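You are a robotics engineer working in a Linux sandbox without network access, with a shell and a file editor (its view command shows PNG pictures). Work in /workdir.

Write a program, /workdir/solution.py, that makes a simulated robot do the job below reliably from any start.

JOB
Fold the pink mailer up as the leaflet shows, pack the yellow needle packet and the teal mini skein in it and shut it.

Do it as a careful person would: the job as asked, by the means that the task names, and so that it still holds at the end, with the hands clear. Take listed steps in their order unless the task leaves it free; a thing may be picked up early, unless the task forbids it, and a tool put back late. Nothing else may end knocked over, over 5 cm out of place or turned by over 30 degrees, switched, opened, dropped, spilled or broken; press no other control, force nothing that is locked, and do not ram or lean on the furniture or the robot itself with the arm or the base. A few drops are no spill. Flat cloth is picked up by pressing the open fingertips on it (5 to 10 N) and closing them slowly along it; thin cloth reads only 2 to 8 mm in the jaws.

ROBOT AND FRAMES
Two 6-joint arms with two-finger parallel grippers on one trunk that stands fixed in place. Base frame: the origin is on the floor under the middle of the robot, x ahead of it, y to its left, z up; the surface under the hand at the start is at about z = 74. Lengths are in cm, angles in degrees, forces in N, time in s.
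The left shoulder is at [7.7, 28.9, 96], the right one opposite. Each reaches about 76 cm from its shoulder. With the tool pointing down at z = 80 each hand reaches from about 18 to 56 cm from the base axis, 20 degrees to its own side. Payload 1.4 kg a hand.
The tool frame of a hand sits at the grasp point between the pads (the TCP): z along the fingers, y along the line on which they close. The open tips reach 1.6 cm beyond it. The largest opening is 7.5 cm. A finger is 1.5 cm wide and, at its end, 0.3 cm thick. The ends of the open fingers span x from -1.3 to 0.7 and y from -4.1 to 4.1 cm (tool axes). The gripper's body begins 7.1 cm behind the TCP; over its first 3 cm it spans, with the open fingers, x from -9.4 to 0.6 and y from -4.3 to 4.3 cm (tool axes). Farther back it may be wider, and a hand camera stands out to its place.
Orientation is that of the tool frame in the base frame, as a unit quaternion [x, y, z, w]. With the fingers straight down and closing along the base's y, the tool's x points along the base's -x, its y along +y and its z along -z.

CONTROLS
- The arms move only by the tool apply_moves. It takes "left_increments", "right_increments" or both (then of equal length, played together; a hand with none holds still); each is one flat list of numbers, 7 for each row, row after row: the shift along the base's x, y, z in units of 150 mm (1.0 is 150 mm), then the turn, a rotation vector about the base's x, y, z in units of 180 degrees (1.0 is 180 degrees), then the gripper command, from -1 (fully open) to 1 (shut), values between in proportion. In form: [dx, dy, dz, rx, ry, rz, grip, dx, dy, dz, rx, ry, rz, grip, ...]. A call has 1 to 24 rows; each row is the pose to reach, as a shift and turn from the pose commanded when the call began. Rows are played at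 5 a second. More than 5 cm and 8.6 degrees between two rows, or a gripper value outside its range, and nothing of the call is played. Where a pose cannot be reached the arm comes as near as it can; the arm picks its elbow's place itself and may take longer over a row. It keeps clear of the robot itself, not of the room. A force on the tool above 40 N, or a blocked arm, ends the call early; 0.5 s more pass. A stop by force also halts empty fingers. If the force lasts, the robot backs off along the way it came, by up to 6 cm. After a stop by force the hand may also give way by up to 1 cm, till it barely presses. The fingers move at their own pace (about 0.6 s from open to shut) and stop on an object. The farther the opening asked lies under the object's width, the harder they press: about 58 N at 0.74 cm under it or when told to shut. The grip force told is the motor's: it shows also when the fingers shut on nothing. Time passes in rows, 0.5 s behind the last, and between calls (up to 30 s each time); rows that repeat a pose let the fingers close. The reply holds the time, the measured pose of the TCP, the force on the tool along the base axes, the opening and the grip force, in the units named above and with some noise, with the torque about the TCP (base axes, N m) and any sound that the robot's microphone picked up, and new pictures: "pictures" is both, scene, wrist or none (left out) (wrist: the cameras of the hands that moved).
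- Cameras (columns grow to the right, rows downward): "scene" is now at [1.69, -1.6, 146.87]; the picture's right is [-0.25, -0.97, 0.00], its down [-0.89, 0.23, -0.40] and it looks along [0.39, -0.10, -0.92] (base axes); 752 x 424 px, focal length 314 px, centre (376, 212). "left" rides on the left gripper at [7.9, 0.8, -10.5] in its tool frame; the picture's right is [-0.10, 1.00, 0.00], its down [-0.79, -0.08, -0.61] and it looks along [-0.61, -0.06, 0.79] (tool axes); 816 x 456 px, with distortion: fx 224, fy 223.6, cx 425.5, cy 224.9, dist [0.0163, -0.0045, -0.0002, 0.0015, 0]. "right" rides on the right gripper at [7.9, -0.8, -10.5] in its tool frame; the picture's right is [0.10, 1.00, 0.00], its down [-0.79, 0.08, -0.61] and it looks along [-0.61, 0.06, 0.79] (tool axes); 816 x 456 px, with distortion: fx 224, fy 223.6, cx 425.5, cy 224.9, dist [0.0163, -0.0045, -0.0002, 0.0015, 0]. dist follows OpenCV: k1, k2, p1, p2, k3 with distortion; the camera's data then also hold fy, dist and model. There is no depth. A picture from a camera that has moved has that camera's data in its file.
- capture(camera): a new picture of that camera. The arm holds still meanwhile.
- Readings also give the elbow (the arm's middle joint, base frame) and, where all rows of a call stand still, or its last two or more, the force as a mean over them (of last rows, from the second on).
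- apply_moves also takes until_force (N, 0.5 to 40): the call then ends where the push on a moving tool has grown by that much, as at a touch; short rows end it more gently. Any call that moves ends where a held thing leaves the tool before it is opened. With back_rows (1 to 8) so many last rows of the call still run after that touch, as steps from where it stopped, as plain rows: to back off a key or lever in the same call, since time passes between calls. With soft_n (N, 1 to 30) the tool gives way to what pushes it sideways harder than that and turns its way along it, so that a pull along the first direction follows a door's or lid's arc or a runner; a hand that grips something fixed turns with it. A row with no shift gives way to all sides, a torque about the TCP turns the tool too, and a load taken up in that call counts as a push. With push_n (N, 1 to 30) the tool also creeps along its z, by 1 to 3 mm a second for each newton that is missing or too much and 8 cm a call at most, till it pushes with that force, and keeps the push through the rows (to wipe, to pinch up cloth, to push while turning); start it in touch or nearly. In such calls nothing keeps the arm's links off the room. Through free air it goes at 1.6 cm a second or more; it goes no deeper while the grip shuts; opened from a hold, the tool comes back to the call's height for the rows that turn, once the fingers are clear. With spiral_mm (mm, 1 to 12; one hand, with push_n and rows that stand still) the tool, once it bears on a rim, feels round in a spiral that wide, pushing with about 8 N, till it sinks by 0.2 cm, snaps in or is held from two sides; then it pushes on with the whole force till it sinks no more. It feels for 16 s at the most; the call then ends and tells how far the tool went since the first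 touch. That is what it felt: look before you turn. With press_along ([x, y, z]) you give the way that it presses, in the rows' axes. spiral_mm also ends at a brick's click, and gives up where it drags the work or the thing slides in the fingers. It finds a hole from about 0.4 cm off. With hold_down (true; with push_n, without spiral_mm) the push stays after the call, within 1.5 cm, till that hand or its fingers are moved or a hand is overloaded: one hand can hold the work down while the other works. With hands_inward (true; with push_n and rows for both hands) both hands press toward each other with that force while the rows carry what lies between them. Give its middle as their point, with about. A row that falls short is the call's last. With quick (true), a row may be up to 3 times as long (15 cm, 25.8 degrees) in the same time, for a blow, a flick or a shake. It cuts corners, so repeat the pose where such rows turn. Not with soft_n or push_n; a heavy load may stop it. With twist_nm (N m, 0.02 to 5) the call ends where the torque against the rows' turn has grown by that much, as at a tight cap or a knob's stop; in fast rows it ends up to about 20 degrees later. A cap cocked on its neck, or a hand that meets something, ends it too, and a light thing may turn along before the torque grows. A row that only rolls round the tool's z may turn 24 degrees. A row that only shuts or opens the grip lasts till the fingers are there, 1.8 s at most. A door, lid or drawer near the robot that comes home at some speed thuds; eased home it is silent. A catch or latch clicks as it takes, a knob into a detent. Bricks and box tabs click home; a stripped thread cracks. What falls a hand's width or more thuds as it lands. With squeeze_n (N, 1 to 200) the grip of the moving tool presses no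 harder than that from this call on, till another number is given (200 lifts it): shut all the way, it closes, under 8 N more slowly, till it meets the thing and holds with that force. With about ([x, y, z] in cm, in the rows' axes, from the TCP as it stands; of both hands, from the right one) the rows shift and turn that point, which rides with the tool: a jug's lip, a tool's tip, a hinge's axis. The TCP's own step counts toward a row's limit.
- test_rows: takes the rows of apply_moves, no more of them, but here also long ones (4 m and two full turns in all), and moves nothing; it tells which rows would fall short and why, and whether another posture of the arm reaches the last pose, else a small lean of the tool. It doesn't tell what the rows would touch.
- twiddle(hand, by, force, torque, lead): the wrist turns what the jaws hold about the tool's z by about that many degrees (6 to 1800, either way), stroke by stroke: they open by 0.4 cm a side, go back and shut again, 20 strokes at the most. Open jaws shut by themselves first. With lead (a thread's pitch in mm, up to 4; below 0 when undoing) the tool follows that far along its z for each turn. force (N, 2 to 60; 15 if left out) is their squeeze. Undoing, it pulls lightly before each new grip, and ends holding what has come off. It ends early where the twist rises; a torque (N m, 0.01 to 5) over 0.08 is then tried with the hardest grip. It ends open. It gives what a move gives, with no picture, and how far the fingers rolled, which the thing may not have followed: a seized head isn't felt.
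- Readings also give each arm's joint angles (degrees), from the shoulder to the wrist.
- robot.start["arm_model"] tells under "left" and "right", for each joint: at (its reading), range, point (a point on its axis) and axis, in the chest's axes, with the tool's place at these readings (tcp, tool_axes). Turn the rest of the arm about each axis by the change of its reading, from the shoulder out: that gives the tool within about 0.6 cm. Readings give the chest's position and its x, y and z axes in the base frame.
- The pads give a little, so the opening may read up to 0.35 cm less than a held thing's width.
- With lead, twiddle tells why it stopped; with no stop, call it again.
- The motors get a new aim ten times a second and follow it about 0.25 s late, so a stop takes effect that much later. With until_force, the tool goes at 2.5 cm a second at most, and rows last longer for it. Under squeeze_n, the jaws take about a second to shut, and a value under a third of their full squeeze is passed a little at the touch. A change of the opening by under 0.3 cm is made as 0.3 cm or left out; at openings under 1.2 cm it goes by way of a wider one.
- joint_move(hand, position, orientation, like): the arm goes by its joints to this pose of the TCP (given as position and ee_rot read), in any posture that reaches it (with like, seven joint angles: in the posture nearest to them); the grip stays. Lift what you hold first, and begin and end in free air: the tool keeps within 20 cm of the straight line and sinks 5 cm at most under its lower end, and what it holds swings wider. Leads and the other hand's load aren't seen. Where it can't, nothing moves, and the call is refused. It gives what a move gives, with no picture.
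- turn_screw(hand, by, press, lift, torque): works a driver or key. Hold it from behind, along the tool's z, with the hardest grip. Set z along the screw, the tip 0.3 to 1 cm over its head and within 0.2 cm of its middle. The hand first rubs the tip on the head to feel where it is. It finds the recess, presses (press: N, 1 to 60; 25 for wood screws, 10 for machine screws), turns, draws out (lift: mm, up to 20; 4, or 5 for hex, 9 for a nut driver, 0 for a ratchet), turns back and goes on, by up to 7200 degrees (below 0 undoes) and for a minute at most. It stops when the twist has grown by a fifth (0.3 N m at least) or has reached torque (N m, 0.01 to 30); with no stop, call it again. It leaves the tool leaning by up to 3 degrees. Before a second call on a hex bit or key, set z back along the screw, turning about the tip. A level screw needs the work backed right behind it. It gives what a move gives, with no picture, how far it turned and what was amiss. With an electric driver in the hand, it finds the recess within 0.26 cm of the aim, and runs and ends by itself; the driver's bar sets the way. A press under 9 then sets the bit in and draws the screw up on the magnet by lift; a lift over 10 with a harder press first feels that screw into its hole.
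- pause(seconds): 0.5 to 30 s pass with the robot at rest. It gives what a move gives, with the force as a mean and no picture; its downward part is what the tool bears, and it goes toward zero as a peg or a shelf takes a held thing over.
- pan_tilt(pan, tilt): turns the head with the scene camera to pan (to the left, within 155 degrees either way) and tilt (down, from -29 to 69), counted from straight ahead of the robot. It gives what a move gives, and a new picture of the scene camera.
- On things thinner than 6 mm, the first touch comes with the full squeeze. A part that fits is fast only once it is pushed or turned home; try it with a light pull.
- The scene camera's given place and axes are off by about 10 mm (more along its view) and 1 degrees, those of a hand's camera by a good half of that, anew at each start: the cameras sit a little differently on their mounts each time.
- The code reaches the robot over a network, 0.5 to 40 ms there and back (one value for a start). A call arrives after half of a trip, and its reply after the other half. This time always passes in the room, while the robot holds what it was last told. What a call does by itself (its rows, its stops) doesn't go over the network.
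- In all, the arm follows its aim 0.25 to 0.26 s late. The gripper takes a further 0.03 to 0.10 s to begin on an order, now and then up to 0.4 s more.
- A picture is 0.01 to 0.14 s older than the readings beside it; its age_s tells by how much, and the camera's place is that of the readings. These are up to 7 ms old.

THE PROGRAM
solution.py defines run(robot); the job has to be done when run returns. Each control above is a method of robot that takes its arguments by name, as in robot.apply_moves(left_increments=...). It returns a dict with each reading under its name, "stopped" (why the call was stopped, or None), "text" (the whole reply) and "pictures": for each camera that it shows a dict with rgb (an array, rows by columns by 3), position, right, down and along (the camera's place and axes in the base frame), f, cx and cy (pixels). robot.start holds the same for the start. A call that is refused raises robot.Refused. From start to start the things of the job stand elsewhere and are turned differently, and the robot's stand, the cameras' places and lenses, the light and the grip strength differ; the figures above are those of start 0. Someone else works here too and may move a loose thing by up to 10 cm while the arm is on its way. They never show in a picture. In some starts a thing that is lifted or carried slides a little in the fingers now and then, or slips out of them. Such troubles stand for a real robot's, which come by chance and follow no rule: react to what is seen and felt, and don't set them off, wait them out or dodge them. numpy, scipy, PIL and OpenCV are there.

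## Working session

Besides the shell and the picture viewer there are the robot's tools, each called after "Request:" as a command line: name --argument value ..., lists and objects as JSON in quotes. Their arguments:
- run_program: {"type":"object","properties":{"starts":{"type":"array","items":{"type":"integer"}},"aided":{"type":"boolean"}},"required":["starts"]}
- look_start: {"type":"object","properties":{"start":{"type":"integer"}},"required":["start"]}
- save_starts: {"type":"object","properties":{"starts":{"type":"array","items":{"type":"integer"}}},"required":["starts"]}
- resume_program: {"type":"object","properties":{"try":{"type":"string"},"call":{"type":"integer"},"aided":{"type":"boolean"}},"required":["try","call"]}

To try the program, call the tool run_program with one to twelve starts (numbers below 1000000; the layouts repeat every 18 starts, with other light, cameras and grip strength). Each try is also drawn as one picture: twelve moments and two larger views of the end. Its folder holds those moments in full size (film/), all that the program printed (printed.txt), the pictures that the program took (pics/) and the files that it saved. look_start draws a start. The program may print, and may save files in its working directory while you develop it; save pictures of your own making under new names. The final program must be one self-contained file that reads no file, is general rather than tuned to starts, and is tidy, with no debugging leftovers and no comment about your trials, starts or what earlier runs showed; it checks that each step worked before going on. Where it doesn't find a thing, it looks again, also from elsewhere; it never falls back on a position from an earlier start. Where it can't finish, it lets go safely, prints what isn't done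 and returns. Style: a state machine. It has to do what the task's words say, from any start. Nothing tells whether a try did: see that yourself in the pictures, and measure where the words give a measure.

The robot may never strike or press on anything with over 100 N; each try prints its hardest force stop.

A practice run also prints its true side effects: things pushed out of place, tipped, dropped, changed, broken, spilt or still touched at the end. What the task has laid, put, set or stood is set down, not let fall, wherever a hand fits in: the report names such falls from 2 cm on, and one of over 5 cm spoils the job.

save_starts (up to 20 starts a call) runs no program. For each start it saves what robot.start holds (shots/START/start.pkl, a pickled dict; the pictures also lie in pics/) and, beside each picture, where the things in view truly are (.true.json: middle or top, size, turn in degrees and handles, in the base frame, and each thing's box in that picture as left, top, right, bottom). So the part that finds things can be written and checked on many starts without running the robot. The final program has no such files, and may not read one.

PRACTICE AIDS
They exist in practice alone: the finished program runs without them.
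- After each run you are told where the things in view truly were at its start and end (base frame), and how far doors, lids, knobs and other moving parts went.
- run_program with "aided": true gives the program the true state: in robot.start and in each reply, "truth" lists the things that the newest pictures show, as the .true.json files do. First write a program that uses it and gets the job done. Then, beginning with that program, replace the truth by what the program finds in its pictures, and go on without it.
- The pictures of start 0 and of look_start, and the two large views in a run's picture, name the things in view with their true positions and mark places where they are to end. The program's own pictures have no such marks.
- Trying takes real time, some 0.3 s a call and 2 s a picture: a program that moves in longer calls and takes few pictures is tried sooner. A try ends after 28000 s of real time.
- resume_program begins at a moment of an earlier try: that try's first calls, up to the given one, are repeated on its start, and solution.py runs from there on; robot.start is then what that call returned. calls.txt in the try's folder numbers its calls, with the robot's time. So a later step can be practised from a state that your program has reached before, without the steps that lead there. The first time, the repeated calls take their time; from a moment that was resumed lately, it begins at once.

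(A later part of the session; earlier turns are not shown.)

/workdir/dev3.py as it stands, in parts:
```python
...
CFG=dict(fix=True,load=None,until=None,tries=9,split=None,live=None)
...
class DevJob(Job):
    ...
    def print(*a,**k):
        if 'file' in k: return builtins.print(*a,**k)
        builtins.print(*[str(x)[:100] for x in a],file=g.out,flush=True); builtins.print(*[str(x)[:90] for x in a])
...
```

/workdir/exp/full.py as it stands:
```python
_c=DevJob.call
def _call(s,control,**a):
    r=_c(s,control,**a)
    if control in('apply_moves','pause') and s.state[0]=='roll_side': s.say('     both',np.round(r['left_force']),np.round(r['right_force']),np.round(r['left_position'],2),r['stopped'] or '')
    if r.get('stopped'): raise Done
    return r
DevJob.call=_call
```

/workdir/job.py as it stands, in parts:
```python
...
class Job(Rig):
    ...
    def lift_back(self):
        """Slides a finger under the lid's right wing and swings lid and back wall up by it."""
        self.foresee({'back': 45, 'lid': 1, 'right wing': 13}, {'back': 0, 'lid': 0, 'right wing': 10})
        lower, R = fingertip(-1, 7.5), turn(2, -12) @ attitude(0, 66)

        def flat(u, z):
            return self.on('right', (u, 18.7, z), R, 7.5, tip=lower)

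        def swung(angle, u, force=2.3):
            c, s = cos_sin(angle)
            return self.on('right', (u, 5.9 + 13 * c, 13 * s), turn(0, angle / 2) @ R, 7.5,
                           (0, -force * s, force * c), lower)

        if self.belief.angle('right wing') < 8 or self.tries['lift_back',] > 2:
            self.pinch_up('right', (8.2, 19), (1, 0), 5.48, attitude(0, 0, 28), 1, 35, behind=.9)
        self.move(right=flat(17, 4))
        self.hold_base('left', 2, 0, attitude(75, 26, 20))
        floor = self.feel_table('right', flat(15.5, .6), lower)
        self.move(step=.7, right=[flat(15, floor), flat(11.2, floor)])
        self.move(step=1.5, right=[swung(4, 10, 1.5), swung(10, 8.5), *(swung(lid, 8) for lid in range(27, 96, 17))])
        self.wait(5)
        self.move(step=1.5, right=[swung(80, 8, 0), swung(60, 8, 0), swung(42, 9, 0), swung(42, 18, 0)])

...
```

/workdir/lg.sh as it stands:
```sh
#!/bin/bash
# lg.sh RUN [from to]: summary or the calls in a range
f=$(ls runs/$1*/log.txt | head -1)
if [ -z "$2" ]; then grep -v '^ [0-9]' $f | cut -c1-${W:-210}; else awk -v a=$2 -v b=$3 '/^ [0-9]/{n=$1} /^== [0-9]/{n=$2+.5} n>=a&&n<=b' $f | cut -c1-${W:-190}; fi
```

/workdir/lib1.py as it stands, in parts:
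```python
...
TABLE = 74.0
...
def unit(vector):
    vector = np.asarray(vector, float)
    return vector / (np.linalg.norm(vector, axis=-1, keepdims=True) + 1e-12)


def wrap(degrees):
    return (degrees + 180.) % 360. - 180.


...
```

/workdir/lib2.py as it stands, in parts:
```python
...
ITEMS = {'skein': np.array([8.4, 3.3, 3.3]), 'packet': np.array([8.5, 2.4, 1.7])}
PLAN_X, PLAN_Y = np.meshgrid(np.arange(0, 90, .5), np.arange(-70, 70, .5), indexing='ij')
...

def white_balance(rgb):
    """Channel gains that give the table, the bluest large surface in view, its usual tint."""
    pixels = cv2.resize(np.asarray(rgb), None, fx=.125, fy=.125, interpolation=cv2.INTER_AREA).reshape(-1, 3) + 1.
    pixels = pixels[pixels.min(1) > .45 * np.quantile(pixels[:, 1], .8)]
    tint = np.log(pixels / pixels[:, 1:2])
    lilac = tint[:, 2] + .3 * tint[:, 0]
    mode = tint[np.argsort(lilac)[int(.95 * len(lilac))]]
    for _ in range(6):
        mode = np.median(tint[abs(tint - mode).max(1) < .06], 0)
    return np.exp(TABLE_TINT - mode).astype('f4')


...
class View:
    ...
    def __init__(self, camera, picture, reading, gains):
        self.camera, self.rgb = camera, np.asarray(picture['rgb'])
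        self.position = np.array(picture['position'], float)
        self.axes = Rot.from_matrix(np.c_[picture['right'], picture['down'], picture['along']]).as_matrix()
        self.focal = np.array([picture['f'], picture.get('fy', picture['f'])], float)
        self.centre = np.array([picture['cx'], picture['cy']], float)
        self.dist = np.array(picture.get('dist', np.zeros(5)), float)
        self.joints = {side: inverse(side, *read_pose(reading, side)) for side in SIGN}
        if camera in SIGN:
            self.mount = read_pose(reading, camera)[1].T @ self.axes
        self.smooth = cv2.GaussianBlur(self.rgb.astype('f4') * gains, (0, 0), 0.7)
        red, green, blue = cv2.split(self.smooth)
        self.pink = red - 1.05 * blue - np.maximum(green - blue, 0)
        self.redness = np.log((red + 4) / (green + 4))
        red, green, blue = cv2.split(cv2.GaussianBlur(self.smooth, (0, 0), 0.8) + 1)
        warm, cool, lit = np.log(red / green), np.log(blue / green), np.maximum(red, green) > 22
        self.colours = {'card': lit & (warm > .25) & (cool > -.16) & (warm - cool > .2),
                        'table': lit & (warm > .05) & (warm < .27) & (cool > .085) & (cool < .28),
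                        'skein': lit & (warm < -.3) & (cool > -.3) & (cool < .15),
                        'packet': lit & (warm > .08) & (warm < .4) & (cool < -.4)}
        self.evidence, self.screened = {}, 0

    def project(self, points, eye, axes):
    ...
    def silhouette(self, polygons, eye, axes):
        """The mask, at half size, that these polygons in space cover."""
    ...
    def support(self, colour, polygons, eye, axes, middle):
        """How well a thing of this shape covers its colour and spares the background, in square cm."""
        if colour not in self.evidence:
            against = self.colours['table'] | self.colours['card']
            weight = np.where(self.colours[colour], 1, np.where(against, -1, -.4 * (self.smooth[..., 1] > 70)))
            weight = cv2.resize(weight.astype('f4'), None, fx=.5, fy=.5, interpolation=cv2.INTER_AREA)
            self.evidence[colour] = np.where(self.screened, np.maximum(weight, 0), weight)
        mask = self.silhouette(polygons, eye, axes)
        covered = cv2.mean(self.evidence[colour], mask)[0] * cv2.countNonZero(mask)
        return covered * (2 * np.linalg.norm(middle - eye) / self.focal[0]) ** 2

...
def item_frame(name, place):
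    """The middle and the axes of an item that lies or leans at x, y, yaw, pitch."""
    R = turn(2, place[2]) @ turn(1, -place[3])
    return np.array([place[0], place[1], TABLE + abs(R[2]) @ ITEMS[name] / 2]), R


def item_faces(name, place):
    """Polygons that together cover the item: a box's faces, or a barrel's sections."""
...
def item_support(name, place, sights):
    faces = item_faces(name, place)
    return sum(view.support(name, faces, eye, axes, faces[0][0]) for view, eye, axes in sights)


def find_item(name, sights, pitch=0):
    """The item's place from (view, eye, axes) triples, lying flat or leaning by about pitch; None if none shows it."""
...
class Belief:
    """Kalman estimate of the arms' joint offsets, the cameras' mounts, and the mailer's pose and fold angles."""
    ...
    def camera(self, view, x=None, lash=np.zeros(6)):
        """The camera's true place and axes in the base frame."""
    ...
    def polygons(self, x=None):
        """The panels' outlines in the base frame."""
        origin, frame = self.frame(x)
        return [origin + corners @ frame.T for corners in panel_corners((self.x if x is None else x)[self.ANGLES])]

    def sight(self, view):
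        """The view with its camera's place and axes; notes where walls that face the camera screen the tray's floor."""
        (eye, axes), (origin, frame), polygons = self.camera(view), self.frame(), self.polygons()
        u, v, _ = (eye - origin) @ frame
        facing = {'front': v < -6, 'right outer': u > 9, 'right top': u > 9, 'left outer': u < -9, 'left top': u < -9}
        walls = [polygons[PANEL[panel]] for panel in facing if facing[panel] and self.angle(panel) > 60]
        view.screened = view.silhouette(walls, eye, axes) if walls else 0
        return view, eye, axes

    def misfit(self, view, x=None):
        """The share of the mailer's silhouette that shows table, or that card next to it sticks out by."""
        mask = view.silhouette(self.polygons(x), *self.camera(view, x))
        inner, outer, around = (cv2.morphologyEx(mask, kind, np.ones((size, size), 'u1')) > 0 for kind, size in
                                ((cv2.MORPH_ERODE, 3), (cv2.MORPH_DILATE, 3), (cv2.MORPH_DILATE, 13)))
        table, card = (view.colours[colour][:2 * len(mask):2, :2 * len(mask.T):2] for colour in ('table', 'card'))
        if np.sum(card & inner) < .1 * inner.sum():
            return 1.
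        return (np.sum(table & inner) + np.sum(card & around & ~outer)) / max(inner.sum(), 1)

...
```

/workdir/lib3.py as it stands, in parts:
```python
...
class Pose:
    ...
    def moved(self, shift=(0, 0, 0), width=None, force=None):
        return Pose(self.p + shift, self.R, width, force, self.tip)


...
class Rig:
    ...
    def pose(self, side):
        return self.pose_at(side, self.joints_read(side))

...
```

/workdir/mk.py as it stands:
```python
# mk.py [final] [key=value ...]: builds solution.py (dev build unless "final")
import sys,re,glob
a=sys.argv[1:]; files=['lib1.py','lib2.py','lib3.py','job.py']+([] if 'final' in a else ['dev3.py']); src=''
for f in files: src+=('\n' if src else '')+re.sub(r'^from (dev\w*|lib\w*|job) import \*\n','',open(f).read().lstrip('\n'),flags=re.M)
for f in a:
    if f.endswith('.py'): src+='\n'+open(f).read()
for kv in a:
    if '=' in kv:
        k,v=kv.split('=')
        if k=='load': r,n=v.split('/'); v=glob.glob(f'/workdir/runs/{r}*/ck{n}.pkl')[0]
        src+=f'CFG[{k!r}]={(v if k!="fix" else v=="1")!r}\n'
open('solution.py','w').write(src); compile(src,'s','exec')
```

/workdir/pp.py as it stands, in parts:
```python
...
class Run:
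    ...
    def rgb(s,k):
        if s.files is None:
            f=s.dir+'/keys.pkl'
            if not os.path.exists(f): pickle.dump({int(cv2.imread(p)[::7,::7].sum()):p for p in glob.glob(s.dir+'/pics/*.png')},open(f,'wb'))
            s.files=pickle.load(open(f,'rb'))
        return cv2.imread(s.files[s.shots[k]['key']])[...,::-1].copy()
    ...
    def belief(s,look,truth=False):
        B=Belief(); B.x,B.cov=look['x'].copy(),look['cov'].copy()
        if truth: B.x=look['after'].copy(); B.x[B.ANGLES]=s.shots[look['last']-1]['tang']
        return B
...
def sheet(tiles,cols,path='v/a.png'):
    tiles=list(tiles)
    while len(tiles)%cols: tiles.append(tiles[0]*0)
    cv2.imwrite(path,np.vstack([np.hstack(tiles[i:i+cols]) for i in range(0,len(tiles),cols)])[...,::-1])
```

```bash
cd /workdir && cat > exp/snap.py <<'E'
_c=DevJob.call
def _call(s,control,**a):
    r=_c(s,control,**a)
    if control=='apply_moves' and s.log[-1]['tag'].startswith(tuple(CFG['snap'].split(','))):
        for cam in CFG.get('cams','right').split(','):
            p=s.robot.capture(camera=cam)['pictures'][cam]; cv2.imwrite(f'snap{s.n}_{cam}.png',np.asarray(p['rgb'])[...,::-1])
    return r
DevJob.call=_call
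E
python3 mk.py exp/snap.py fix=0 load=140_start94/94 until=set_back snap=lift_back:18,lift_back:19 cams=right,scene
```

```text
(no output)
```

Request:
resume_program --try "140_start94" --call 94 --aided true

```text
start 94: the program ran to its end; ended at 212 s after 30 calls; force stops 0; side effects: none; picture: runs/143_start94/film.png
truly, at the start (base frame, cm): pink mailer middle [29.6, 8.3, 74.1], turned -76.0 degrees; yellow needle packet middle [27.3, -31.0, 74.8], turned -89.0 degrees; pink mailer inside top [30.0, 8.4, 74.3], turned -76.0 degrees; teal mini skein middle [34.8, 32.9, 75.7], turned 11.0 degrees; pink mailer left back ear middle [35.5, 21.7, 74.1], turned to 0.0 degrees (shut 90.0, open 0.0); pink mailer left wall top middle [25.8, 23.9, 74.1], turned to 0.0 degrees (shut 90.0, open 0.0); pink mailer left outer wall middle [26.7, 20.5, 74.1], turned to -0.0 degrees (shut 90.0, open 0.0); pink mailer left inner wall middle [25.0, 27.2, 74.1], turned to 0.0 degrees (shut 90.0, open 0.0); pink mailer left lid wing middle [44.6, 22.8, 74.1], turned to 0.0 degrees (shut 90.0, open 0.0); pink mailer left front ear middle [18.2, 17.5, 74.1], turned to -0.0 degrees (shut 90.0, open 0.0); pink mailer back wall middle [38.4, 10.5, 74.1], turned to -0.0 degrees (shut 90.0, open 0.0); pink mailer right front ear middle [23.7, -5.0, 74.1], turned to -0.0 degrees (shut 90.0, open 0.0); pink mailer right outer wall middle [32.6, -3.8, 74.1], turned to -0.0 degrees (shut 90.0, open 0.0); pink mailer right wall top middle [33.4, -7.2, 74.1], turned to 0.0 degrees (shut 90.0, open 0.0); pink mailer right inner wall middle [34.2, -10.5, 74.1], turned to 0.0 degrees (shut 90.0, open 0.0); pink mailer lid middle [47.1, 12.6, 74.1], turned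 to -0.0 degrees (shut 90.0, open 0.0)
truly, at the end (base frame, cm): pink mailer middle [31.8, 0.5, 74.1], turned -86.0 degrees; yellow needle packet middle [38.2, -37.7, 74.8], turned 0.0 degrees; pink mailer inside top [32.2, 0.5, 74.3], turned -86.0 degrees; teal mini skein middle [39.1, 37.5, 75.7], turned 3.0 degrees; pink mailer left inner wall middle [30.5, 19.9, 74.2], turned to -0.0 degrees (shut 90.0, open 0.0); pink mailer right inner wall middle [33.1, -18.9, 74.2], turned to 0.1 degrees (shut 90.0, open 0.0); pink mailer left wall top middle [30.7, 16.4, 74.2], turned to 0.0 degrees (shut 90.0, open 0.0); pink mailer right wall top middle [32.9, -15.5, 74.2], turned to -0.1 degrees (shut 90.0, open 0.0); pink mailer left outer wall middle [30.9, 13.0, 74.2], turned to 0.0 degrees (shut 90.0, open 0.0); pink mailer right outer wall middle [32.6, -12.0, 74.2], turned to 0.0 degrees (shut 90.0, open 0.0); pink mailer left back ear middle [38.8, 12.6, 76.4], turned to 0.1 degrees (shut 90.0, open 0.0); pink mailer right front ear middle [23.7, -11.7, 74.2], turned to 0.0 degrees (shut 90.0, open 0.0); pink mailer left lid wing middle [44.7, 11.9, 83.4], turned to 0.1 degrees (shut 90.0, open 0.0); pink mailer right back ear middle [40.4, -10.6, 76.5], turned to 0.2 degrees (shut 90.0, open 0.0); pink mailer left front ear middle [22.1, 11.5, 74.2], turned to 0.0 degrees (shut 90.0, open 0.0); pink mailer right lid wing middle [45.6, -9.0, 83.9], turned to 18.3 degrees (shut 90.0, open 0.0)
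truly, parts that move: pink mailer left back ear turns from 90 (shut) to 0 (open) degrees: 0 at the start, 0 to 0.1 on the way, 0.1 at the end; pink mailer left wall top turns from 90 (shut) to 0 (open) degrees: 0 at the start, 0 to 0 on the way, 0 at the end; pink mailer left outer wall turns from 90 (shut) to 0 (open) degrees: -0 at the start, -0 to -0 on the way, 0 at the end; pink mailer left inner wall turns from 90 (shut) to 0 (open) degrees: 0 at the start, 0 to 0 on the way, -0 at the end; pink mailer left lid wing turns from 90 (shut) to 0 (open) degrees: 0 at the start, 0 to 0.1 on the way, 0.1 at the end; pink mailer left front ear turns from 90 (shut) to 0 (open) degrees: -0 at the start, -0 to -0 on the way, 0 at the end; pink mailer back wall turns from 90 (shut) to 0 (open) degrees: -0 at the start, -0.1 to 98.9 on the way, 49.5 at the end; pink mailer right front ear turns from 90 (shut) to 0 (open) degrees: -0 at the start, -0 to -0 on the way, 0 at the end
```

```bash
cd /workdir && grep -E "lift_back:(18|19|20)" runs/143_start94/log.txt | sed -E 's/ +/ /g; s/ w7.5//' | cut -c1-130; ls runs/143_start94/snap*; python3 - <<'P'
import cv2,glob,numpy as np
f=sorted(glob.glob('runs/143_start94/snap*_right.png')); ims=[cv2.imread(p)[100:456,200:700] for p in f]
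cv2.imwrite('v/a.png',np.hstack(ims))
P
```

```text
ls: cannot access 'runs/143_start94/snap*': No such file or directory
Traceback (most recent call last):
  File "<stdin>", line 3, in <module>
ValueError: need at least one array to concatenate
```

View /workdir/v/a.png

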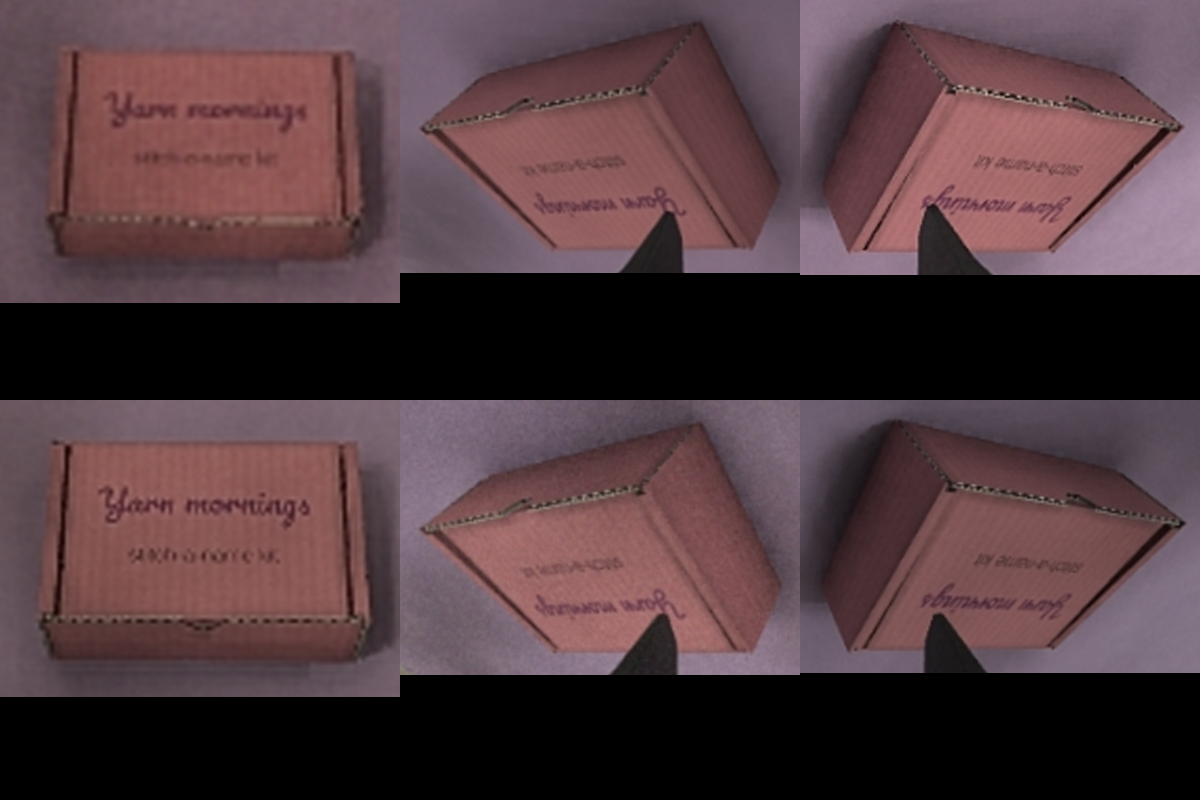

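```bash
cd /workdir && sed -i 's/def _call(/def call(/; s/DevJob.call=_call/DevJob.call=call/' exp/snap.py exp/full.py && grep -E " R\[" runs/143_start94/log.txt | sed -n '10,14p' | sed -E 's/ +/ /g; s/ w7.5//' | cut -c1-130; python3 mk.py exp/snap.py fix=0 load=140_start94/94 until=set_back snap=lift_back:18,lift_back:19 cams=right,left split=5
```

```text
 112 _call:1 R[15.6 18.5 0.1] e[0.1 -0.2 -0.5] f[3 0 4] 
 113 _call:1 R[11.1 18.5 0.2] e[-0.1 -0.2 -0. ] f[0 2 -1] 
 114 _call:1 R[8.3 4.9 12.2] e[0.3 0.1 -0.8] f[1 3 -2] [31.7 0.5 -86. ] back=99 lid=2 flap=-3 RW=28 
 116 _call:1 R[18. 15.8 8.8] e[0. 0.2 0.1] f[0 -1 0] back=50 lid=1 RW=18 
 117 _call:1 R[18.6 -2.2 14. ] e[-0.3 0.1 0. ] f[1 2 1] 
```

Request:
resume_program --try "140_start94" --call 94 --aided true

```text
start 94: the program ran to its end; ended at 223 s after 60 calls; force stops 0; side effects: none; picture: runs/144_start94/film.png
truly, at the start (base frame, cm): pink mailer middle [29.6, 8.3, 74.1], turned -76.0 degrees; yellow needle packet middle [27.3, -31.0, 74.8], turned -89.0 degrees; pink mailer inside top [30.0, 8.4, 74.3], turned -76.0 degrees; teal mini skein middle [34.8, 32.9, 75.7], turned 11.0 degrees; pink mailer left back ear middle [35.5, 21.7, 74.1], turned to 0.0 degrees (shut 90.0, open 0.0); pink mailer left wall top middle [25.8, 23.9, 74.1], turned to 0.0 degrees (shut 90.0, open 0.0); pink mailer left outer wall middle [26.7, 20.5, 74.1], turned to -0.0 degrees (shut 90.0, open 0.0); pink mailer left inner wall middle [25.0, 27.2, 74.1], turned to 0.0 degrees (shut 90.0, open 0.0); pink mailer left lid wing middle [44.6, 22.8, 74.1], turned to 0.0 degrees (shut 90.0, open 0.0); pink mailer left front ear middle [18.2, 17.5, 74.1], turned to -0.0 degrees (shut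 90.0, open 0.0); pink mailer back wall middle [38.4, 10.5, 74.1], turned to -0.0 degrees (shut 90.0, open 0.0); pink mailer right front ear middle [23.7, -5.0, 74.1], turned to -0.0 degrees (shut 90.0, open 0.0); pink mailer right outer wall middle [32.6, -3.8, 74.1], turned to -0.0 degrees (shut 90.0, open 0.0); pink mailer right wall top middle [33.4, -7.2, 74.1], turned to 0.0 degrees (shut 90.0, open 0.0); pink mailer right inner wall middle [34.2, -10.5, 74.1], turned to 0.0 degrees (shut 90.0, open 0.0); pink mailer lid middle [47.1, 12.6, 74.1], turned to -0.0 degrees (shut 90.0, open 0.0)
truly, at the end (base frame, cm): pink mailer middle [31.8, 0.5, 74.1], turned -86.0 degrees; yellow needle packet middle [38.2, -37.7, 74.8], turned 0.0 degrees; pink mailer inside top [32.2, 0.5, 74.3], turned -86.0 degrees; teal mini skein middle [39.1, 37.5, 75.7], turned 3.0 degrees; pink mailer left inner wall middle [30.3, 19.9, 74.2], turned to -0.0 degrees (shut 90.0, open 0.0); pink mailer left wall top middle [30.6, 16.5, 74.2], turned to -0.0 degrees (shut 90.0, open 0.0); pink mailer right inner wall middle [33.2, -18.8, 74.2], turned to 0.1 degrees (shut 90.0, open 0.0); pink mailer right wall top middle [33.0, -15.4, 74.2], turned to -0.1 degrees (shut 90.0, open 0.0); pink mailer left outer wall middle [30.9, 13.0, 74.2], turned to 0.0 degrees (shut 90.0, open 0.0); pink mailer right outer wall middle [32.7, -11.9, 74.2], turned to 0.0 degrees (shut 90.0, open 0.0); pink mailer left back ear middle [38.8, 12.7, 76.4], turned to 0.1 degrees (shut 90.0, open 0.0); pink mailer right front ear middle [23.8, -11.7, 74.2], turned to 0.0 degrees (shut 90.0, open 0.0); pink mailer left lid wing middle [44.8, 12.1, 83.3], turned to 0.2 degrees (shut 90.0, open 0.0); pink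 mailer right back ear middle [40.5, -10.5, 76.4], turned to 0.2 degrees (shut 90.0, open 0.0); pink mailer left front ear middle [22.0, 11.4, 74.2], turned to 0.0 degrees (shut 90.0, open 0.0); pink mailer right lid wing middle [45.8, -8.9, 83.8], turned to 18.5 degrees (shut 90.0, open 0.0)
truly, parts that move: pink mailer left back ear turns from 90 (shut) to 0 (open) degrees: 0 at the start, 0 to 0.2 on the way, 0.1 at the end; pink mailer left wall top turns from 90 (shut) to 0 (open) degrees: 0 at the start, 0 to 0 on the way, -0 at the end; pink mailer left outer wall turns from 90 (shut) to 0 (open) degrees: -0 at the start, -0 to 0.1 on the way, 0 at the end; pink mailer left inner wall turns from 90 (shut) to 0 (open) degrees: 0 at the start, 0 to 0 on the way, -0 at the end; pink mailer left lid wing turns from 90 (shut) to 0 (open) degrees: 0 at the start, 0 to 0.2 on the way, 0.2 at the end; pink mailer left front ear turns from 90 (shut) to 0 (open) degrees: -0 at the start, -0 to -0 on the way, 0 at the end; pink mailer back wall turns from 90 (shut) to 0 (open) degrees: -0 at the start, -0.1 to 99 on the way, 49 at the end; pink mailer right front ear turns from 90 (shut) to 0 (open) degrees: -0 at the start, -0 to -0 on the way, 0 at the end
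```

```bash
cd /workdir && grep -E "lift_back:(18|19|20)" runs/144_start94/log.txt | sed -E 's/ +/ /g; s/ w7.5//' | cut -c1-130; python3 - <<'P'
import cv2,glob,numpy as np
f=sorted(glob.glob('runs/144_start94/snap*_right.png')); print(f); ims=[cv2.imread(p)[150:456,230:630] for p in f][-6:-2]
cv2.imwrite('v/a.png',np.vstack([np.hstack(ims[:2]),np.hstack(ims[2:])]))
P
```

```text
 127 lift_back:18 R[11.2 18.5 0.2] e[-0. -0.2 -0. ] f[0 1 -1] 
 128 lift_back:19 R[8.6 18.1 4.1] e[0.6 13.3 -8.9] f[2 3 -3] [31.7 0.5 -86. ] back=14 lid=6 RW=30 
 129 lift_back:19 R[8.5 14.6 9.2] e[0.5 9.8 -3.7] f[4 3 -2] [31.8 0.6 -85. ] back=44 lid=7 RW=32 
 130 lift_back:19 R[8.4 8.4 12. ] e[0.4 3.7 -1. ] f[2 3 -2] back=80 RW=28 
 131 lift_back:19 R[8.5 4.8 12.3] e[0.5 0. -0.6] f[2 3 1] [31.7 0.6 -86. ] back=99 lid=2 flap=-3 
 132 lift_back:20 
['runs/144_start94/snap127_right.png', 'runs/144_start94/snap128_right.png', 'runs/144_start94/snap129_right.png', 'runs/144_start94/snap130_right.png', 'runs/144_start94/snap131_right.png']Traceback (most recent call last):
  File "<stdin>", line 3, in <module>
    return _nx.concatenate(arrs, 0, dtype=dtype, casting=casting)
           ~~~~~~~~~~~~~~~^^^^^^^^^^^^^^^^^^^^^^^^^^^^^^^^^^^^^^^
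ValueError: all the input array dimensions except for the concatenation axis must match exactly, but along dimension 1, the array at index 0 has size 800 and the array at index 1 has size 400
```

View /workdir/v/a.png

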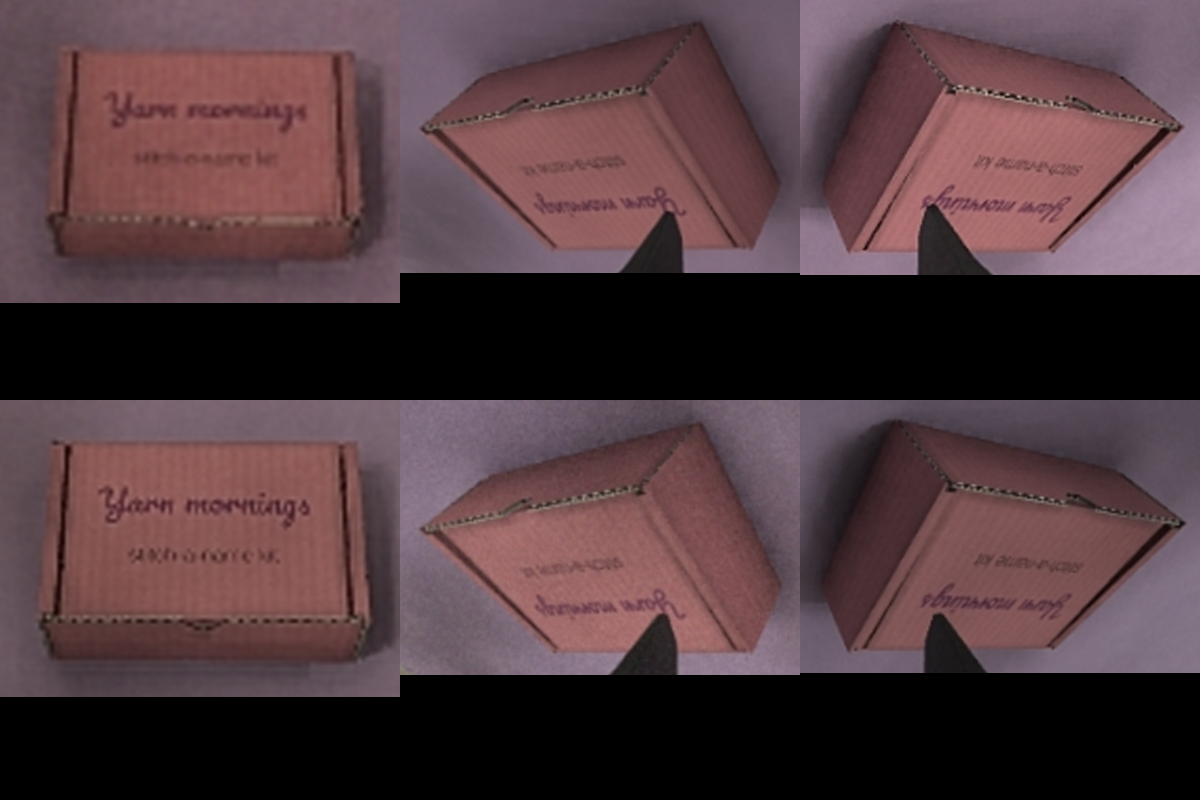

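```bash
cd /workdir && python3 - <<'P'
import cv2,glob,numpy as np
f=sorted(glob.glob('runs/144_start94/snap*_right.png')); ims=[cv2.imread(p)[150:456,230:630] for p in f][:4]
cv2.imwrite('v/b.png',np.vstack([np.hstack(ims[:2]),np.hstack(ims[2:])]))
P
```

```text
(no output)
```

View /workdir/v/b.png

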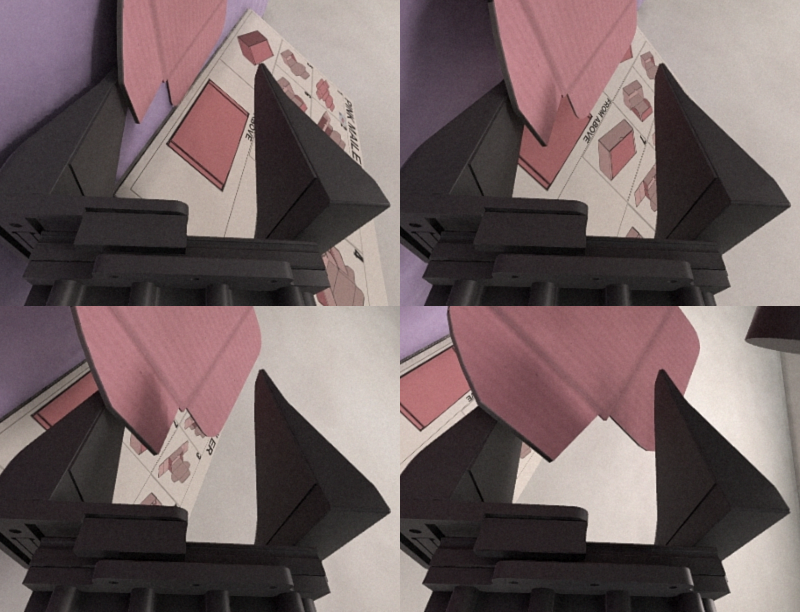

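```bash
cd /workdir && python3 - <<'P'
s=open('job.py').read()
s=s.replace("[swung(4, 10, 1.5), swung(10, 8.5), *(swung(lid, 8) for lid in range(27, 96, 17))])","[swung(4, 9.6, 1.5), swung(9, 7.6), *(swung(lid, 7) for lid in range(27, 96, 17))])")
s=s.replace("[swung(80, 8, 0), swung(60, 8, 0), swung(42, 9, 0), swung(42, 18, 0)]","[swung(80, 7, 0), swung(60, 7.5, 0), swung(42, 9, 0), swung(42, 18, 0)]")
open('job.py','w').write(s)
P
cat > exp/bias2.py <<'E'
_cmd=DevJob.joints_for
def _jf(s,side,pose):
    if s.state and s.state[0]==CFG['bstate'] and side=='right' and s.log and s.log[-1]['tag'].startswith(tuple(CFG['after'].split(','))): pose=pose.moved((float(CFG.get('dv',0)),-float(CFG.get('du',0)),float(CFG.get('dz',0))))
    return _cmd(s,side,pose)
DevJob.joints_for=_jf
E
python3 mk.py exp/bias2.py fix=0 load=140_start94/94 until=set_back bstate=lift_back after=feel_table,lift_back:18,lift_back:19,lift_back:20 du=.7 split=5
```

```text
(no output)
```

Request:
resume_program --try "140_start94" --call 94 --aided true

```text
start 94: the program ran to its end; ended at 224 s after 50 calls; force stops 0; side effects: none; picture: runs/145_start94/film.png
truly, at the start (base frame, cm): pink mailer middle [29.6, 8.3, 74.1], turned -76.0 degrees; yellow needle packet middle [27.3, -31.0, 74.8], turned -89.0 degrees; pink mailer inside top [30.0, 8.4, 74.3], turned -76.0 degrees; teal mini skein middle [34.8, 32.9, 75.7], turned 11.0 degrees; pink mailer left back ear middle [35.5, 21.7, 74.1], turned to 0.0 degrees (shut 90.0, open 0.0); pink mailer left wall top middle [25.8, 23.9, 74.1], turned to 0.0 degrees (shut 90.0, open 0.0); pink mailer left outer wall middle [26.7, 20.5, 74.1], turned to -0.0 degrees (shut 90.0, open 0.0); pink mailer left inner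 wall middle [25.0, 27.2, 74.1], turned to 0.0 degrees (shut 90.0, open 0.0); pink mailer left lid wing middle [44.6, 22.8, 74.1], turned to 0.0 degrees (shut 90.0, open 0.0); pink mailer left front ear middle [18.2, 17.5, 74.1], turned to -0.0 degrees (shut 90.0, open 0.0); pink mailer back wall middle [38.4, 10.5, 74.1], turned to -0.0 degrees (shut 90.0, open 0.0); pink mailer right front ear middle [23.7, -5.0, 74.1], turned to -0.0 degrees (shut 90.0, open 0.0); pink mailer right outer wall middle [32.6, -3.8, 74.1], turned to -0.0 degrees (shut 90.0, open 0.0); pink mailer right wall top middle [33.4, -7.2, 74.1], turned to 0.0 degrees (shut 90.0, open 0.0); pink mailer right inner wall middle [34.2, -10.5, 74.1], turned to 0.0 degrees (shut 90.0, open 0.0); pink mailer lid middle [47.1, 12.6, 74.1], turned to -0.0 degrees (shut 90.0, open 0.0)
truly, at the end (base frame, cm): pink mailer middle [31.8, 0.4, 74.1], turned -86.0 degrees; yellow needle packet middle [38.2, -37.7, 74.8], turned 0.0 degrees; pink mailer inside top [32.2, 0.4, 74.3], turned -86.0 degrees; teal mini skein middle [39.1, 37.5, 75.7], turned 3.0 degrees; pink mailer left inner wall middle [30.5, 19.8, 74.2], turned to -0.0 degrees (shut 90.0, open 0.0); pink mailer right inner wall middle [33.0, -19.0, 74.2], turned to 0.1 degrees (shut 90.0, open 0.0); pink mailer left wall top middle [30.7, 16.4, 74.2], turned to 0.0 degrees (shut 90.0, open 0.0); pink mailer right wall top middle [32.8, -15.5, 74.2], turned to -0.1 degrees (shut 90.0, open 0.0); pink mailer left outer wall middle [30.9, 12.9, 74.2], turned to 0.1 degrees (shut 90.0, open 0.0); pink mailer right outer wall middle [32.6, -12.1, 74.2], turned to 0.0 degrees (shut 90.0, open 0.0); pink mailer left back ear middle [38.8, 12.5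, 76.4], turned to 0.1 degrees (shut 90.0, open 0.0); pink mailer right front ear middle [23.6, -11.8, 74.2], turned to 0.0 degrees (shut 90.0, open 0.0); pink mailer left lid wing middle [44.8, 11.8, 83.4], turned to 0.1 degrees (shut 90.0, open 0.0); pink mailer right back ear middle [40.4, -10.7, 76.4], turned to 0.2 degrees (shut 90.0, open 0.0); pink mailer left front ear middle [22.1, 11.4, 74.2], turned to 0.0 degrees (shut 90.0, open 0.0); pink mailer right lid wing middle [45.6, -9.1, 83.9], turned to 18.0 degrees (shut 90.0, open 0.0)
truly, parts that move: pink mailer left back ear turns from 90 (shut) to 0 (open) degrees: 0 at the start, 0 to 0.1 on the way, 0.1 at the end; pink mailer left wall top turns from 90 (shut) to 0 (open) degrees: 0 at the start, 0 to 0 on the way, 0 at the end; pink mailer left outer wall turns from 90 (shut) to 0 (open) degrees: -0 at the start, -0 to 0.1 on the way, 0.1 at the end; pink mailer left inner wall turns from 90 (shut) to 0 (open) degrees: 0 at the start, 0 to 0 on the way, -0 at the end; pink mailer left lid wing turns from 90 (shut) to 0 (open) degrees: 0 at the start, 0 to 0.1 on the way, 0.1 at the end; pink mailer left front ear turns from 90 (shut) to 0 (open) degrees: -0 at the start, -0 to -0 on the way, 0 at the end; pink mailer back wall turns from 90 (shut) to 0 (open) degrees: -0 at the start, -0.1 to 99 on the way, 49.4 at the end; pink mailer right front ear turns from 90 (shut) to 0 (open) degrees: -0 at the start, -0 to -0 on the way, 0 at the end
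```

```bash
cd /workdir && W=170 ./lg.sh 140_start92 494 512 | sed -E 's/ +/ /g' | grep -v withdraw; python3 - <<'P'
from pp import *
Q=Run('140_start92')
ks=[k for k,h in enumerate(Q.shots) if 505<=h['n']<=546]
for k in ks: h=Q.shots[k]; print(k,h['n'],h['tag'],h['camera'],[ (t['centre'],t['yaw']) for n,t in h['items'].items() if 'packet' in n])
tiles=[cv2.resize(Q.rgb(k),(400,225)) for k in ks if Q.shots[k]['camera']!='left'][:12]
sheet(tiles,4,'v/c.png')
P
```

```text
== 494 pack packet [ 36.4 0.2 -88. ] front=90 back=90 lid=-11 flap=62 RW=95 LW=93 t=1012
 495 take:6 R[37.9 0.6 6.8] e[0.1 -0.2 -0.2] f[0 0 1] w6.5 
 498 take:13 R[38.3 -0. 0.6] e[-0.1 -0.6 -0.2] f[0 0 1] w6.5 
 499 take:14 R[38.5 0.4 0.7] e[0.1 -0.2 -0.1] f[0 0 0] w2.3 
 500 take:17 R[38.8 1. 2.5] e[0.3 0.4 0.2] f[0 -1 -2] w2.3 
 BAD glance err[ 0.2 0. -0.7] LW=103/93
 503 pack:14 R[17.1 0.1 6.5] e[14.6 -0.3 -0.5] f[0 2 -1] w0.0 stopped in row 14 (right hand): the held thing left the tool; the comm
pack packet was cut short: stopped in row 14 (right hand): the held thing left the tool; the commanded pose is now the measured
 504 back_off:5 L[-20.8 -5.3 21.7] e[-0. 0.1 0.1] f[1 0 -1] w7.5 
 505 back_off:5 R[16.7 -2.3 14. ] e[-0.4 0.3 0.2] f[0 0 0] w1.5 
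 508 get_in_step:5 
 509 get_in_step:5 
 BAD review err[ 0.2 -0. -0.7] LW=99/93
106 511 review:3 scene [([38.1, -17.8, 74.8], 3.0)]
107 512 review:3 left [([38.1, -17.8, 74.8], 3.0)]
108 513 review:3 right [([38.1, -17.8, 74.8], 3.0)]
109 516 search:3 scene [([38.1, -17.8, 74.8], 3.0)]
110 517 search:3 left [([38.1, -17.8, 74.8], 3.0)]
111 518 search:3 right [([38.1, -17.8, 74.8], 3.0)]
112 522 review:3 scene [([38.1, -17.8, 74.8], 3.0)]
113 523 review:3 left [([38.1, -17.8, 74.8], 3.0)]
114 524 review:3 right [([38.1, -17.8, 74.8], 3.0)]
115 527 search:3 scene [([38.1, -17.8, 74.8], 3.0)]
116 528 search:3 left [([38.1, -17.8, 74.8], 3.0)]
117 529 search:3 right [([38.1, -17.8, 74.8], 3.0)]
118 533 review:3 scene [([38.1, -17.8, 74.8], 3.0)]
119 534 review:3 left [([38.1, -17.8, 74.8], 3.0)]
120 535 review:3 right [([38.1, -17.8, 74.8], 3.0)]
121 538 search:3 scene [([38.1, -17.8, 74.8], 3.0)]
122 539 search:3 left [([38.1, -17.8, 74.8], 3.0)]
123 540 search:3 right [([38.1, -17.8, 74.8], 3.0)]
124 544 review:3 scene [([38.1, -17.8, 74.8], 3.0)]
125 545 review:3 left [([38.1, -17.8, 74.8], 3.0)]
126 546 review:3 right [([38.1, -17.8, 74.8], 3.0)]
```

View /workdir/v/c.png

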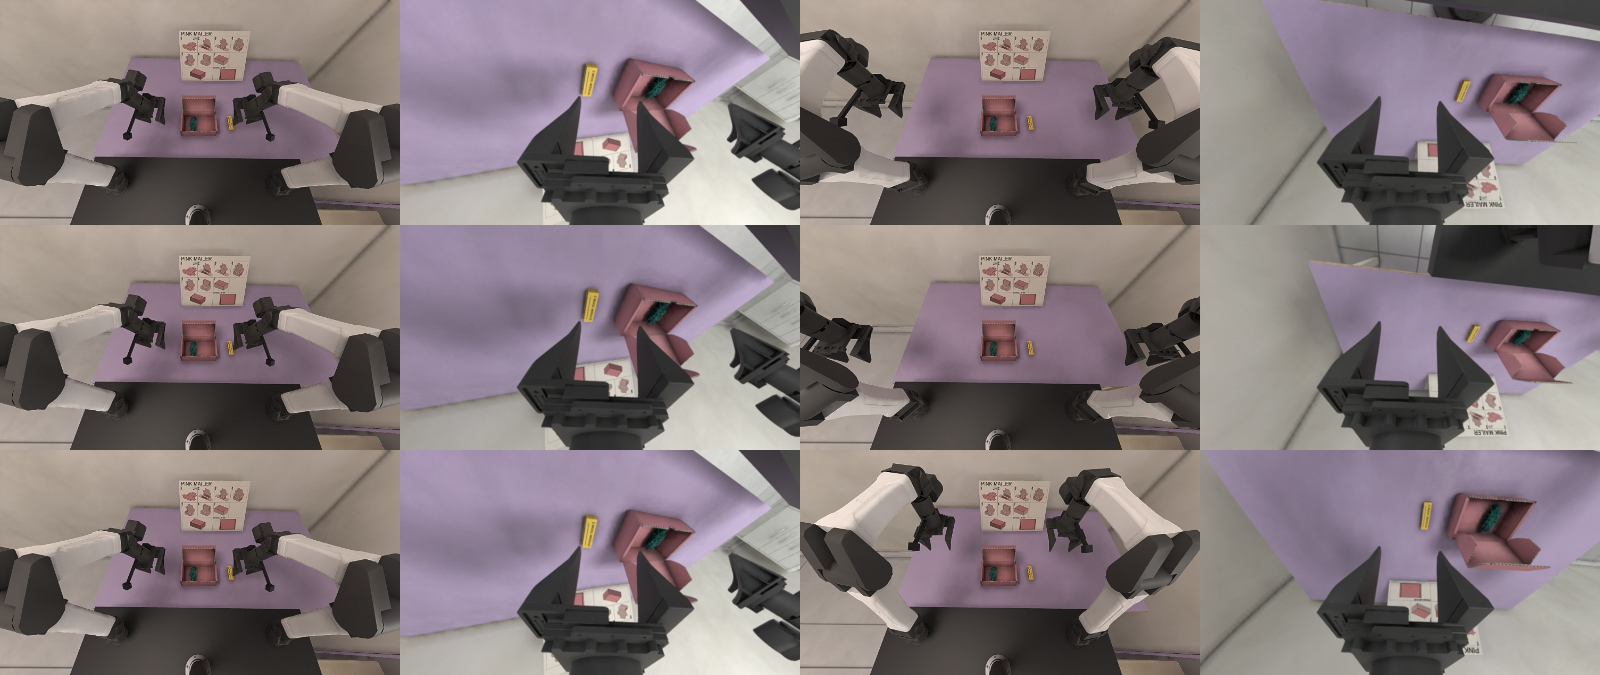

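```bash
cd /workdir && python3 - <<'P'
from pp import *
Q=Run('140_start92')
look=[l for l in Q.looks if l['kind']=='review' and l['first']==106][0]
B=Q.belief(look); B.x=look['after'].copy()
for ks in ((106,107,108),(109,110,111),(115,116,117),(121,122,123)):
    V=[Q.view(k) for k in ks]; S=[B.sight(v) for v in V]
    for view,eye,axes in S:
        plan=view.plan(view.colours['packet'],eye,axes,.85); peak=np.unravel_index(cv2.GaussianBlur(plan,(0,0),5).argmax(),plan.shape)
        blob=(plan>.5)&(np.hypot(PLAN_X-PLAN_X[peak],PLAN_Y-PLAN_Y[peak])<9)
        print(view.camera,PLAN_X[peak],PLAN_Y[peak],blob.sum(),round(item_support('packet',np.array([37.9,-17.6,3,0]),[(view,eye,axes)]),1),end=' | ')
    p=find_item('packet',S); print(p, p is not None and item_support('packet',p,S), look['items'].keys())
V=[Q.view(k) for k in (106,108)]
t=[]
for v in V:
    e,a=B.camera(v); c=v.project(np.array([[38,-17.7,75]]),e,a)[0].astype(int); r=25 if v.camera=='scene' else 50
    im=v.rgb[c[1]-r:c[1]+r,c[0]-r:c[0]+r]; m=np.stack([v.colours[k][c[1]-r:c[1]+r,c[0]-r:c[0]+r] for k in ('card','packet','table')],-1).astype('u1')*255
    t+=[cv2.resize(x,(250,250),interpolation=cv2.INTER_NEAREST) for x in (im,m)]
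sheet(t,4,'v/c.png')
P
```

```text
scene 38.0 -18.0 89 16.6 | left 0.0 -70.0 0 -45.9 | right 38.0 -17.5 94 16.1 | [ 38.2 -17.7   4.    0. ] -12.732763212095541 dict_keys(['skein'])
scene 38.5 -17.5 81 14.7 | left 37.0 -17.0 40 -51.4 | right 37.5 -18.5 98 11.2 | [ 38. -18.  -4.   0.] -4.950790796452491 dict_keys(['skein'])
scene 38.5 -17.5 80 14.4 | left 0.0 -70.0 0 -93.7 | right 37.0 -18.5 100 11.0 | [ 36.7 -17.7  -8.    0. ] -66.16162034456192 dict_keys(['skein'])
scene 38.0 -17.5 79 14.3 | left 38.0 -17.0 114 40.9 | right 38.0 -18.0 85 17.4 | [ 38.3 -17.6   4.    0. ] 74.30624736071503 dict_keys(['skein'])
```

View /workdir/v/c.png

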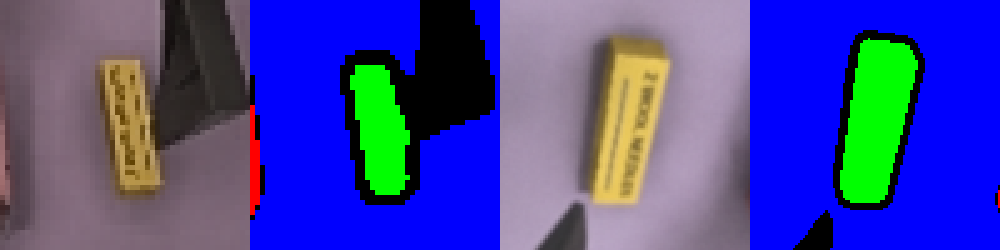

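```bash
cd /workdir && cat > t25.py <<'E'
# item search from scratch on logged reviews: misses and errors
from pp import *
import sys,multiprocessing as mp,time
def work(name):
    try: Q=Run(name[5:])
    except Exception: return []
    out=[]
    for j,look in enumerate(Q.looks):
        if look['kind']!='review' or look['last']-look['first']!=3 or len(look['after'])!=len(Belief().x): continue
        if look['state'][0] in('shut','press_lid','reopen'): break
        if j%3 and look['state'][0] not in('pack','search','lay_again','park'): continue
        B=Q.belief(look); B.x=look['after'].copy()
        try: V=[Q.view(k) for k in range(look['first'],look['last'])]
        except KeyError: continue
        S=[B.sight(v) for v in V]; h=Q.shots[look['last']-1]
        for n in ITEMS:
            t=[t for k,t in h['items'].items() if n in k]
            if not t or t[0]['n']<h['n']-2 or t[0].get('tilt',0)>15 and n=='packet': continue
            t=t[0]; t0=time.process_time(); p=find_item(n,S); sup=item_support(n,p,S) if p is not None else -99
            e=np.hypot(*(p[:2]-t['centre'][:2]-(B.x[B.POSE][:2]-h['tpose'][:2]))) if p is not None else 99; a=abs(wrap(2*(p[2]-t['yaw']))/2) if p is not None else 99
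            inside=np.hypot(*(np.array(t['centre'][:2])-h['tpose'][:2]))<7
            out.append((name[5:],h['n'],n,inside,sup,e,a,time.process_time()-t0))
    return out
if __name__=='__main__':
    names=sorted(sum([glob.glob(f'runs/{a}*') for a in sys.argv[1:]],[]))
    with mp.Pool(os.cpu_count()) as P: R=sum(P.map(work,names,1),[])
    for inside in (False,True):
        A=np.array([r[4:] for r in R if r[3]==inside]); ok=A[:,0]>0
        print('inside' if inside else 'outside',len(A),'missed',(~ok).sum(),'support q1,q50',np.quantile(A[:,0],[.01,.5]),'err q50,95,100',np.round(10*np.quantile(A[ok,1],[.5,.95,1])),'mm yaw',np.quantile(A[ok,2],[.5,.95,1]),'cpu %.2f'%A[:,3].mean())
    print([(r[0],r[1],r[2],round(r[4]),round(r[5],1)) for r in R if r[4]<=0 or r[5]>2][:12])
E
nproc; time python3 t25.py 140 128 10[2-9]
python3 - <<'P'
s=open('lib2.py').read()
s=s.replace("self.evidence, self.screened = {}, 0","self.evidence, self.screens = {}, []")
s=s.replace('''        """How well a thing of this shape covers its colour and spares the background, in square cm."""
        if colour not in self.evidence:
''','''        """How well a thing of this shape covers its colour and spares the background, in square cm."""
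        hiding = tuple(k for k, screen in enumerate(self.screens) if separates(screen, eye, middle))
        if (colour, hiding) not in self.evidence:
''')
s=s.replace('''            self.evidence[colour] = np.where(self.screened, np.maximum(weight, 0), weight)
''','''            hidden = self.silhouette([self.screens[k] for k in hiding], eye, axes) if hiding else 0
            self.evidence[colour, hiding] = np.where(hidden, np.maximum(weight, 0), weight)
''')
s=s.replace("cv2.mean(self.evidence[colour], mask)","cv2.mean(self.evidence[colour, hiding], mask)")
a=s.index("    def sight(self, view):"); b=s.index("    def misfit(self")
s=s[:a]+'''    def sight(self, view):
        """The view with its camera's place and axes; notes the raised panels, which may hide an item from it."""
        view.screens = [polygon for polygon in self.polygons() if polygon[:, 2].max() > TABLE + 1]
        return view, *self.camera(view)

'''+s[b:]
s=s.replace('''def white_balance(rgb):''','''def separates(polygon, first, second):
    """Whether two points lie on opposite sides of the polygon's plane."""
    normal = np.cross(polygon[1] - polygon[0], polygon[-1] - polygon[0])
    return (first - polygon[0]) @ normal * ((second - polygon[0]) @ normal) < 0


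def white_balance(rgb):''')
s=s.replace('''    faces = item_faces(name, place)
    return sum(view.support(name, faces, eye, axes, faces[0][0]) for view, eye, axes in sights)
''','''    """The views' support for an item at this place, each taken as if it looked straight at it."""
    faces, middle = item_faces(name, place), item_frame(name, place)[0]
    return sum(view.support(name, faces, eye, axes, middle) * max(unit(middle - eye) @ axes[:, 2], 0) ** 3
               for view, eye, axes in sights)
''')
open('lib2.py','w').write(s)
from lib2 import *
print([round(float(np.linalg.norm(np.cross(p[1]-p[0],p[-1]-p[0]))),2) for p in Belief().polygons()])
P
time python3 t25.py 140 128 10[2-9]
```

```text
2
outside 289 missed 4 support q1,q50 [ -8.6 126.7] err q50,95,100 [ 3.  7. 11.] mm yaw [ 3.  9. 29.] cpu 0.05
inside 103 missed 0 support q1,q50 [38.  49.1] err q50,95,100 [2. 6. 6.] mm yaw [2. 6. 9.] cpu 0.05
[('140_start92', 513, 'packet', -13, np.float64(0.1)), ('140_start92', 524, 'packet', -11, np.float64(0.3)), ('140_start92', 535, 'packet', -8, np.float64(0.2)), ('140_start92', 546, 'packet', -10, np.float64(0.1))]
[220.19, 0.41, 113.58, 187.45, 65.73, 17.25, 29.61, 75.6, 7.84, 67.98, 19.17, 29.61, 17.25, 75.6, 7.84, 67.98, 58.36]
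outside 289 missed 0 support q1,q50 [21.4 37.2] err q50,95,100 [ 3.  7. 11.] mm yaw [ 2.  8. 19.] cpu 0.09
inside 103 missed 0 support q1,q50 [34.  44.2] err q50,95,100 [2. 5. 7.] mm yaw [2. 5. 7.] cpu 0.13
[]
real	0m23.621s
user	0m42.907s
sys	0m1.522s

real	0m29.048s
user	0m54.456s
sys	0m1.068s
```

```bash
cd /workdir
python3 mk.py fix=0; awk 'length>120' lib?.py job.py | wc -l
```

```text
0
```

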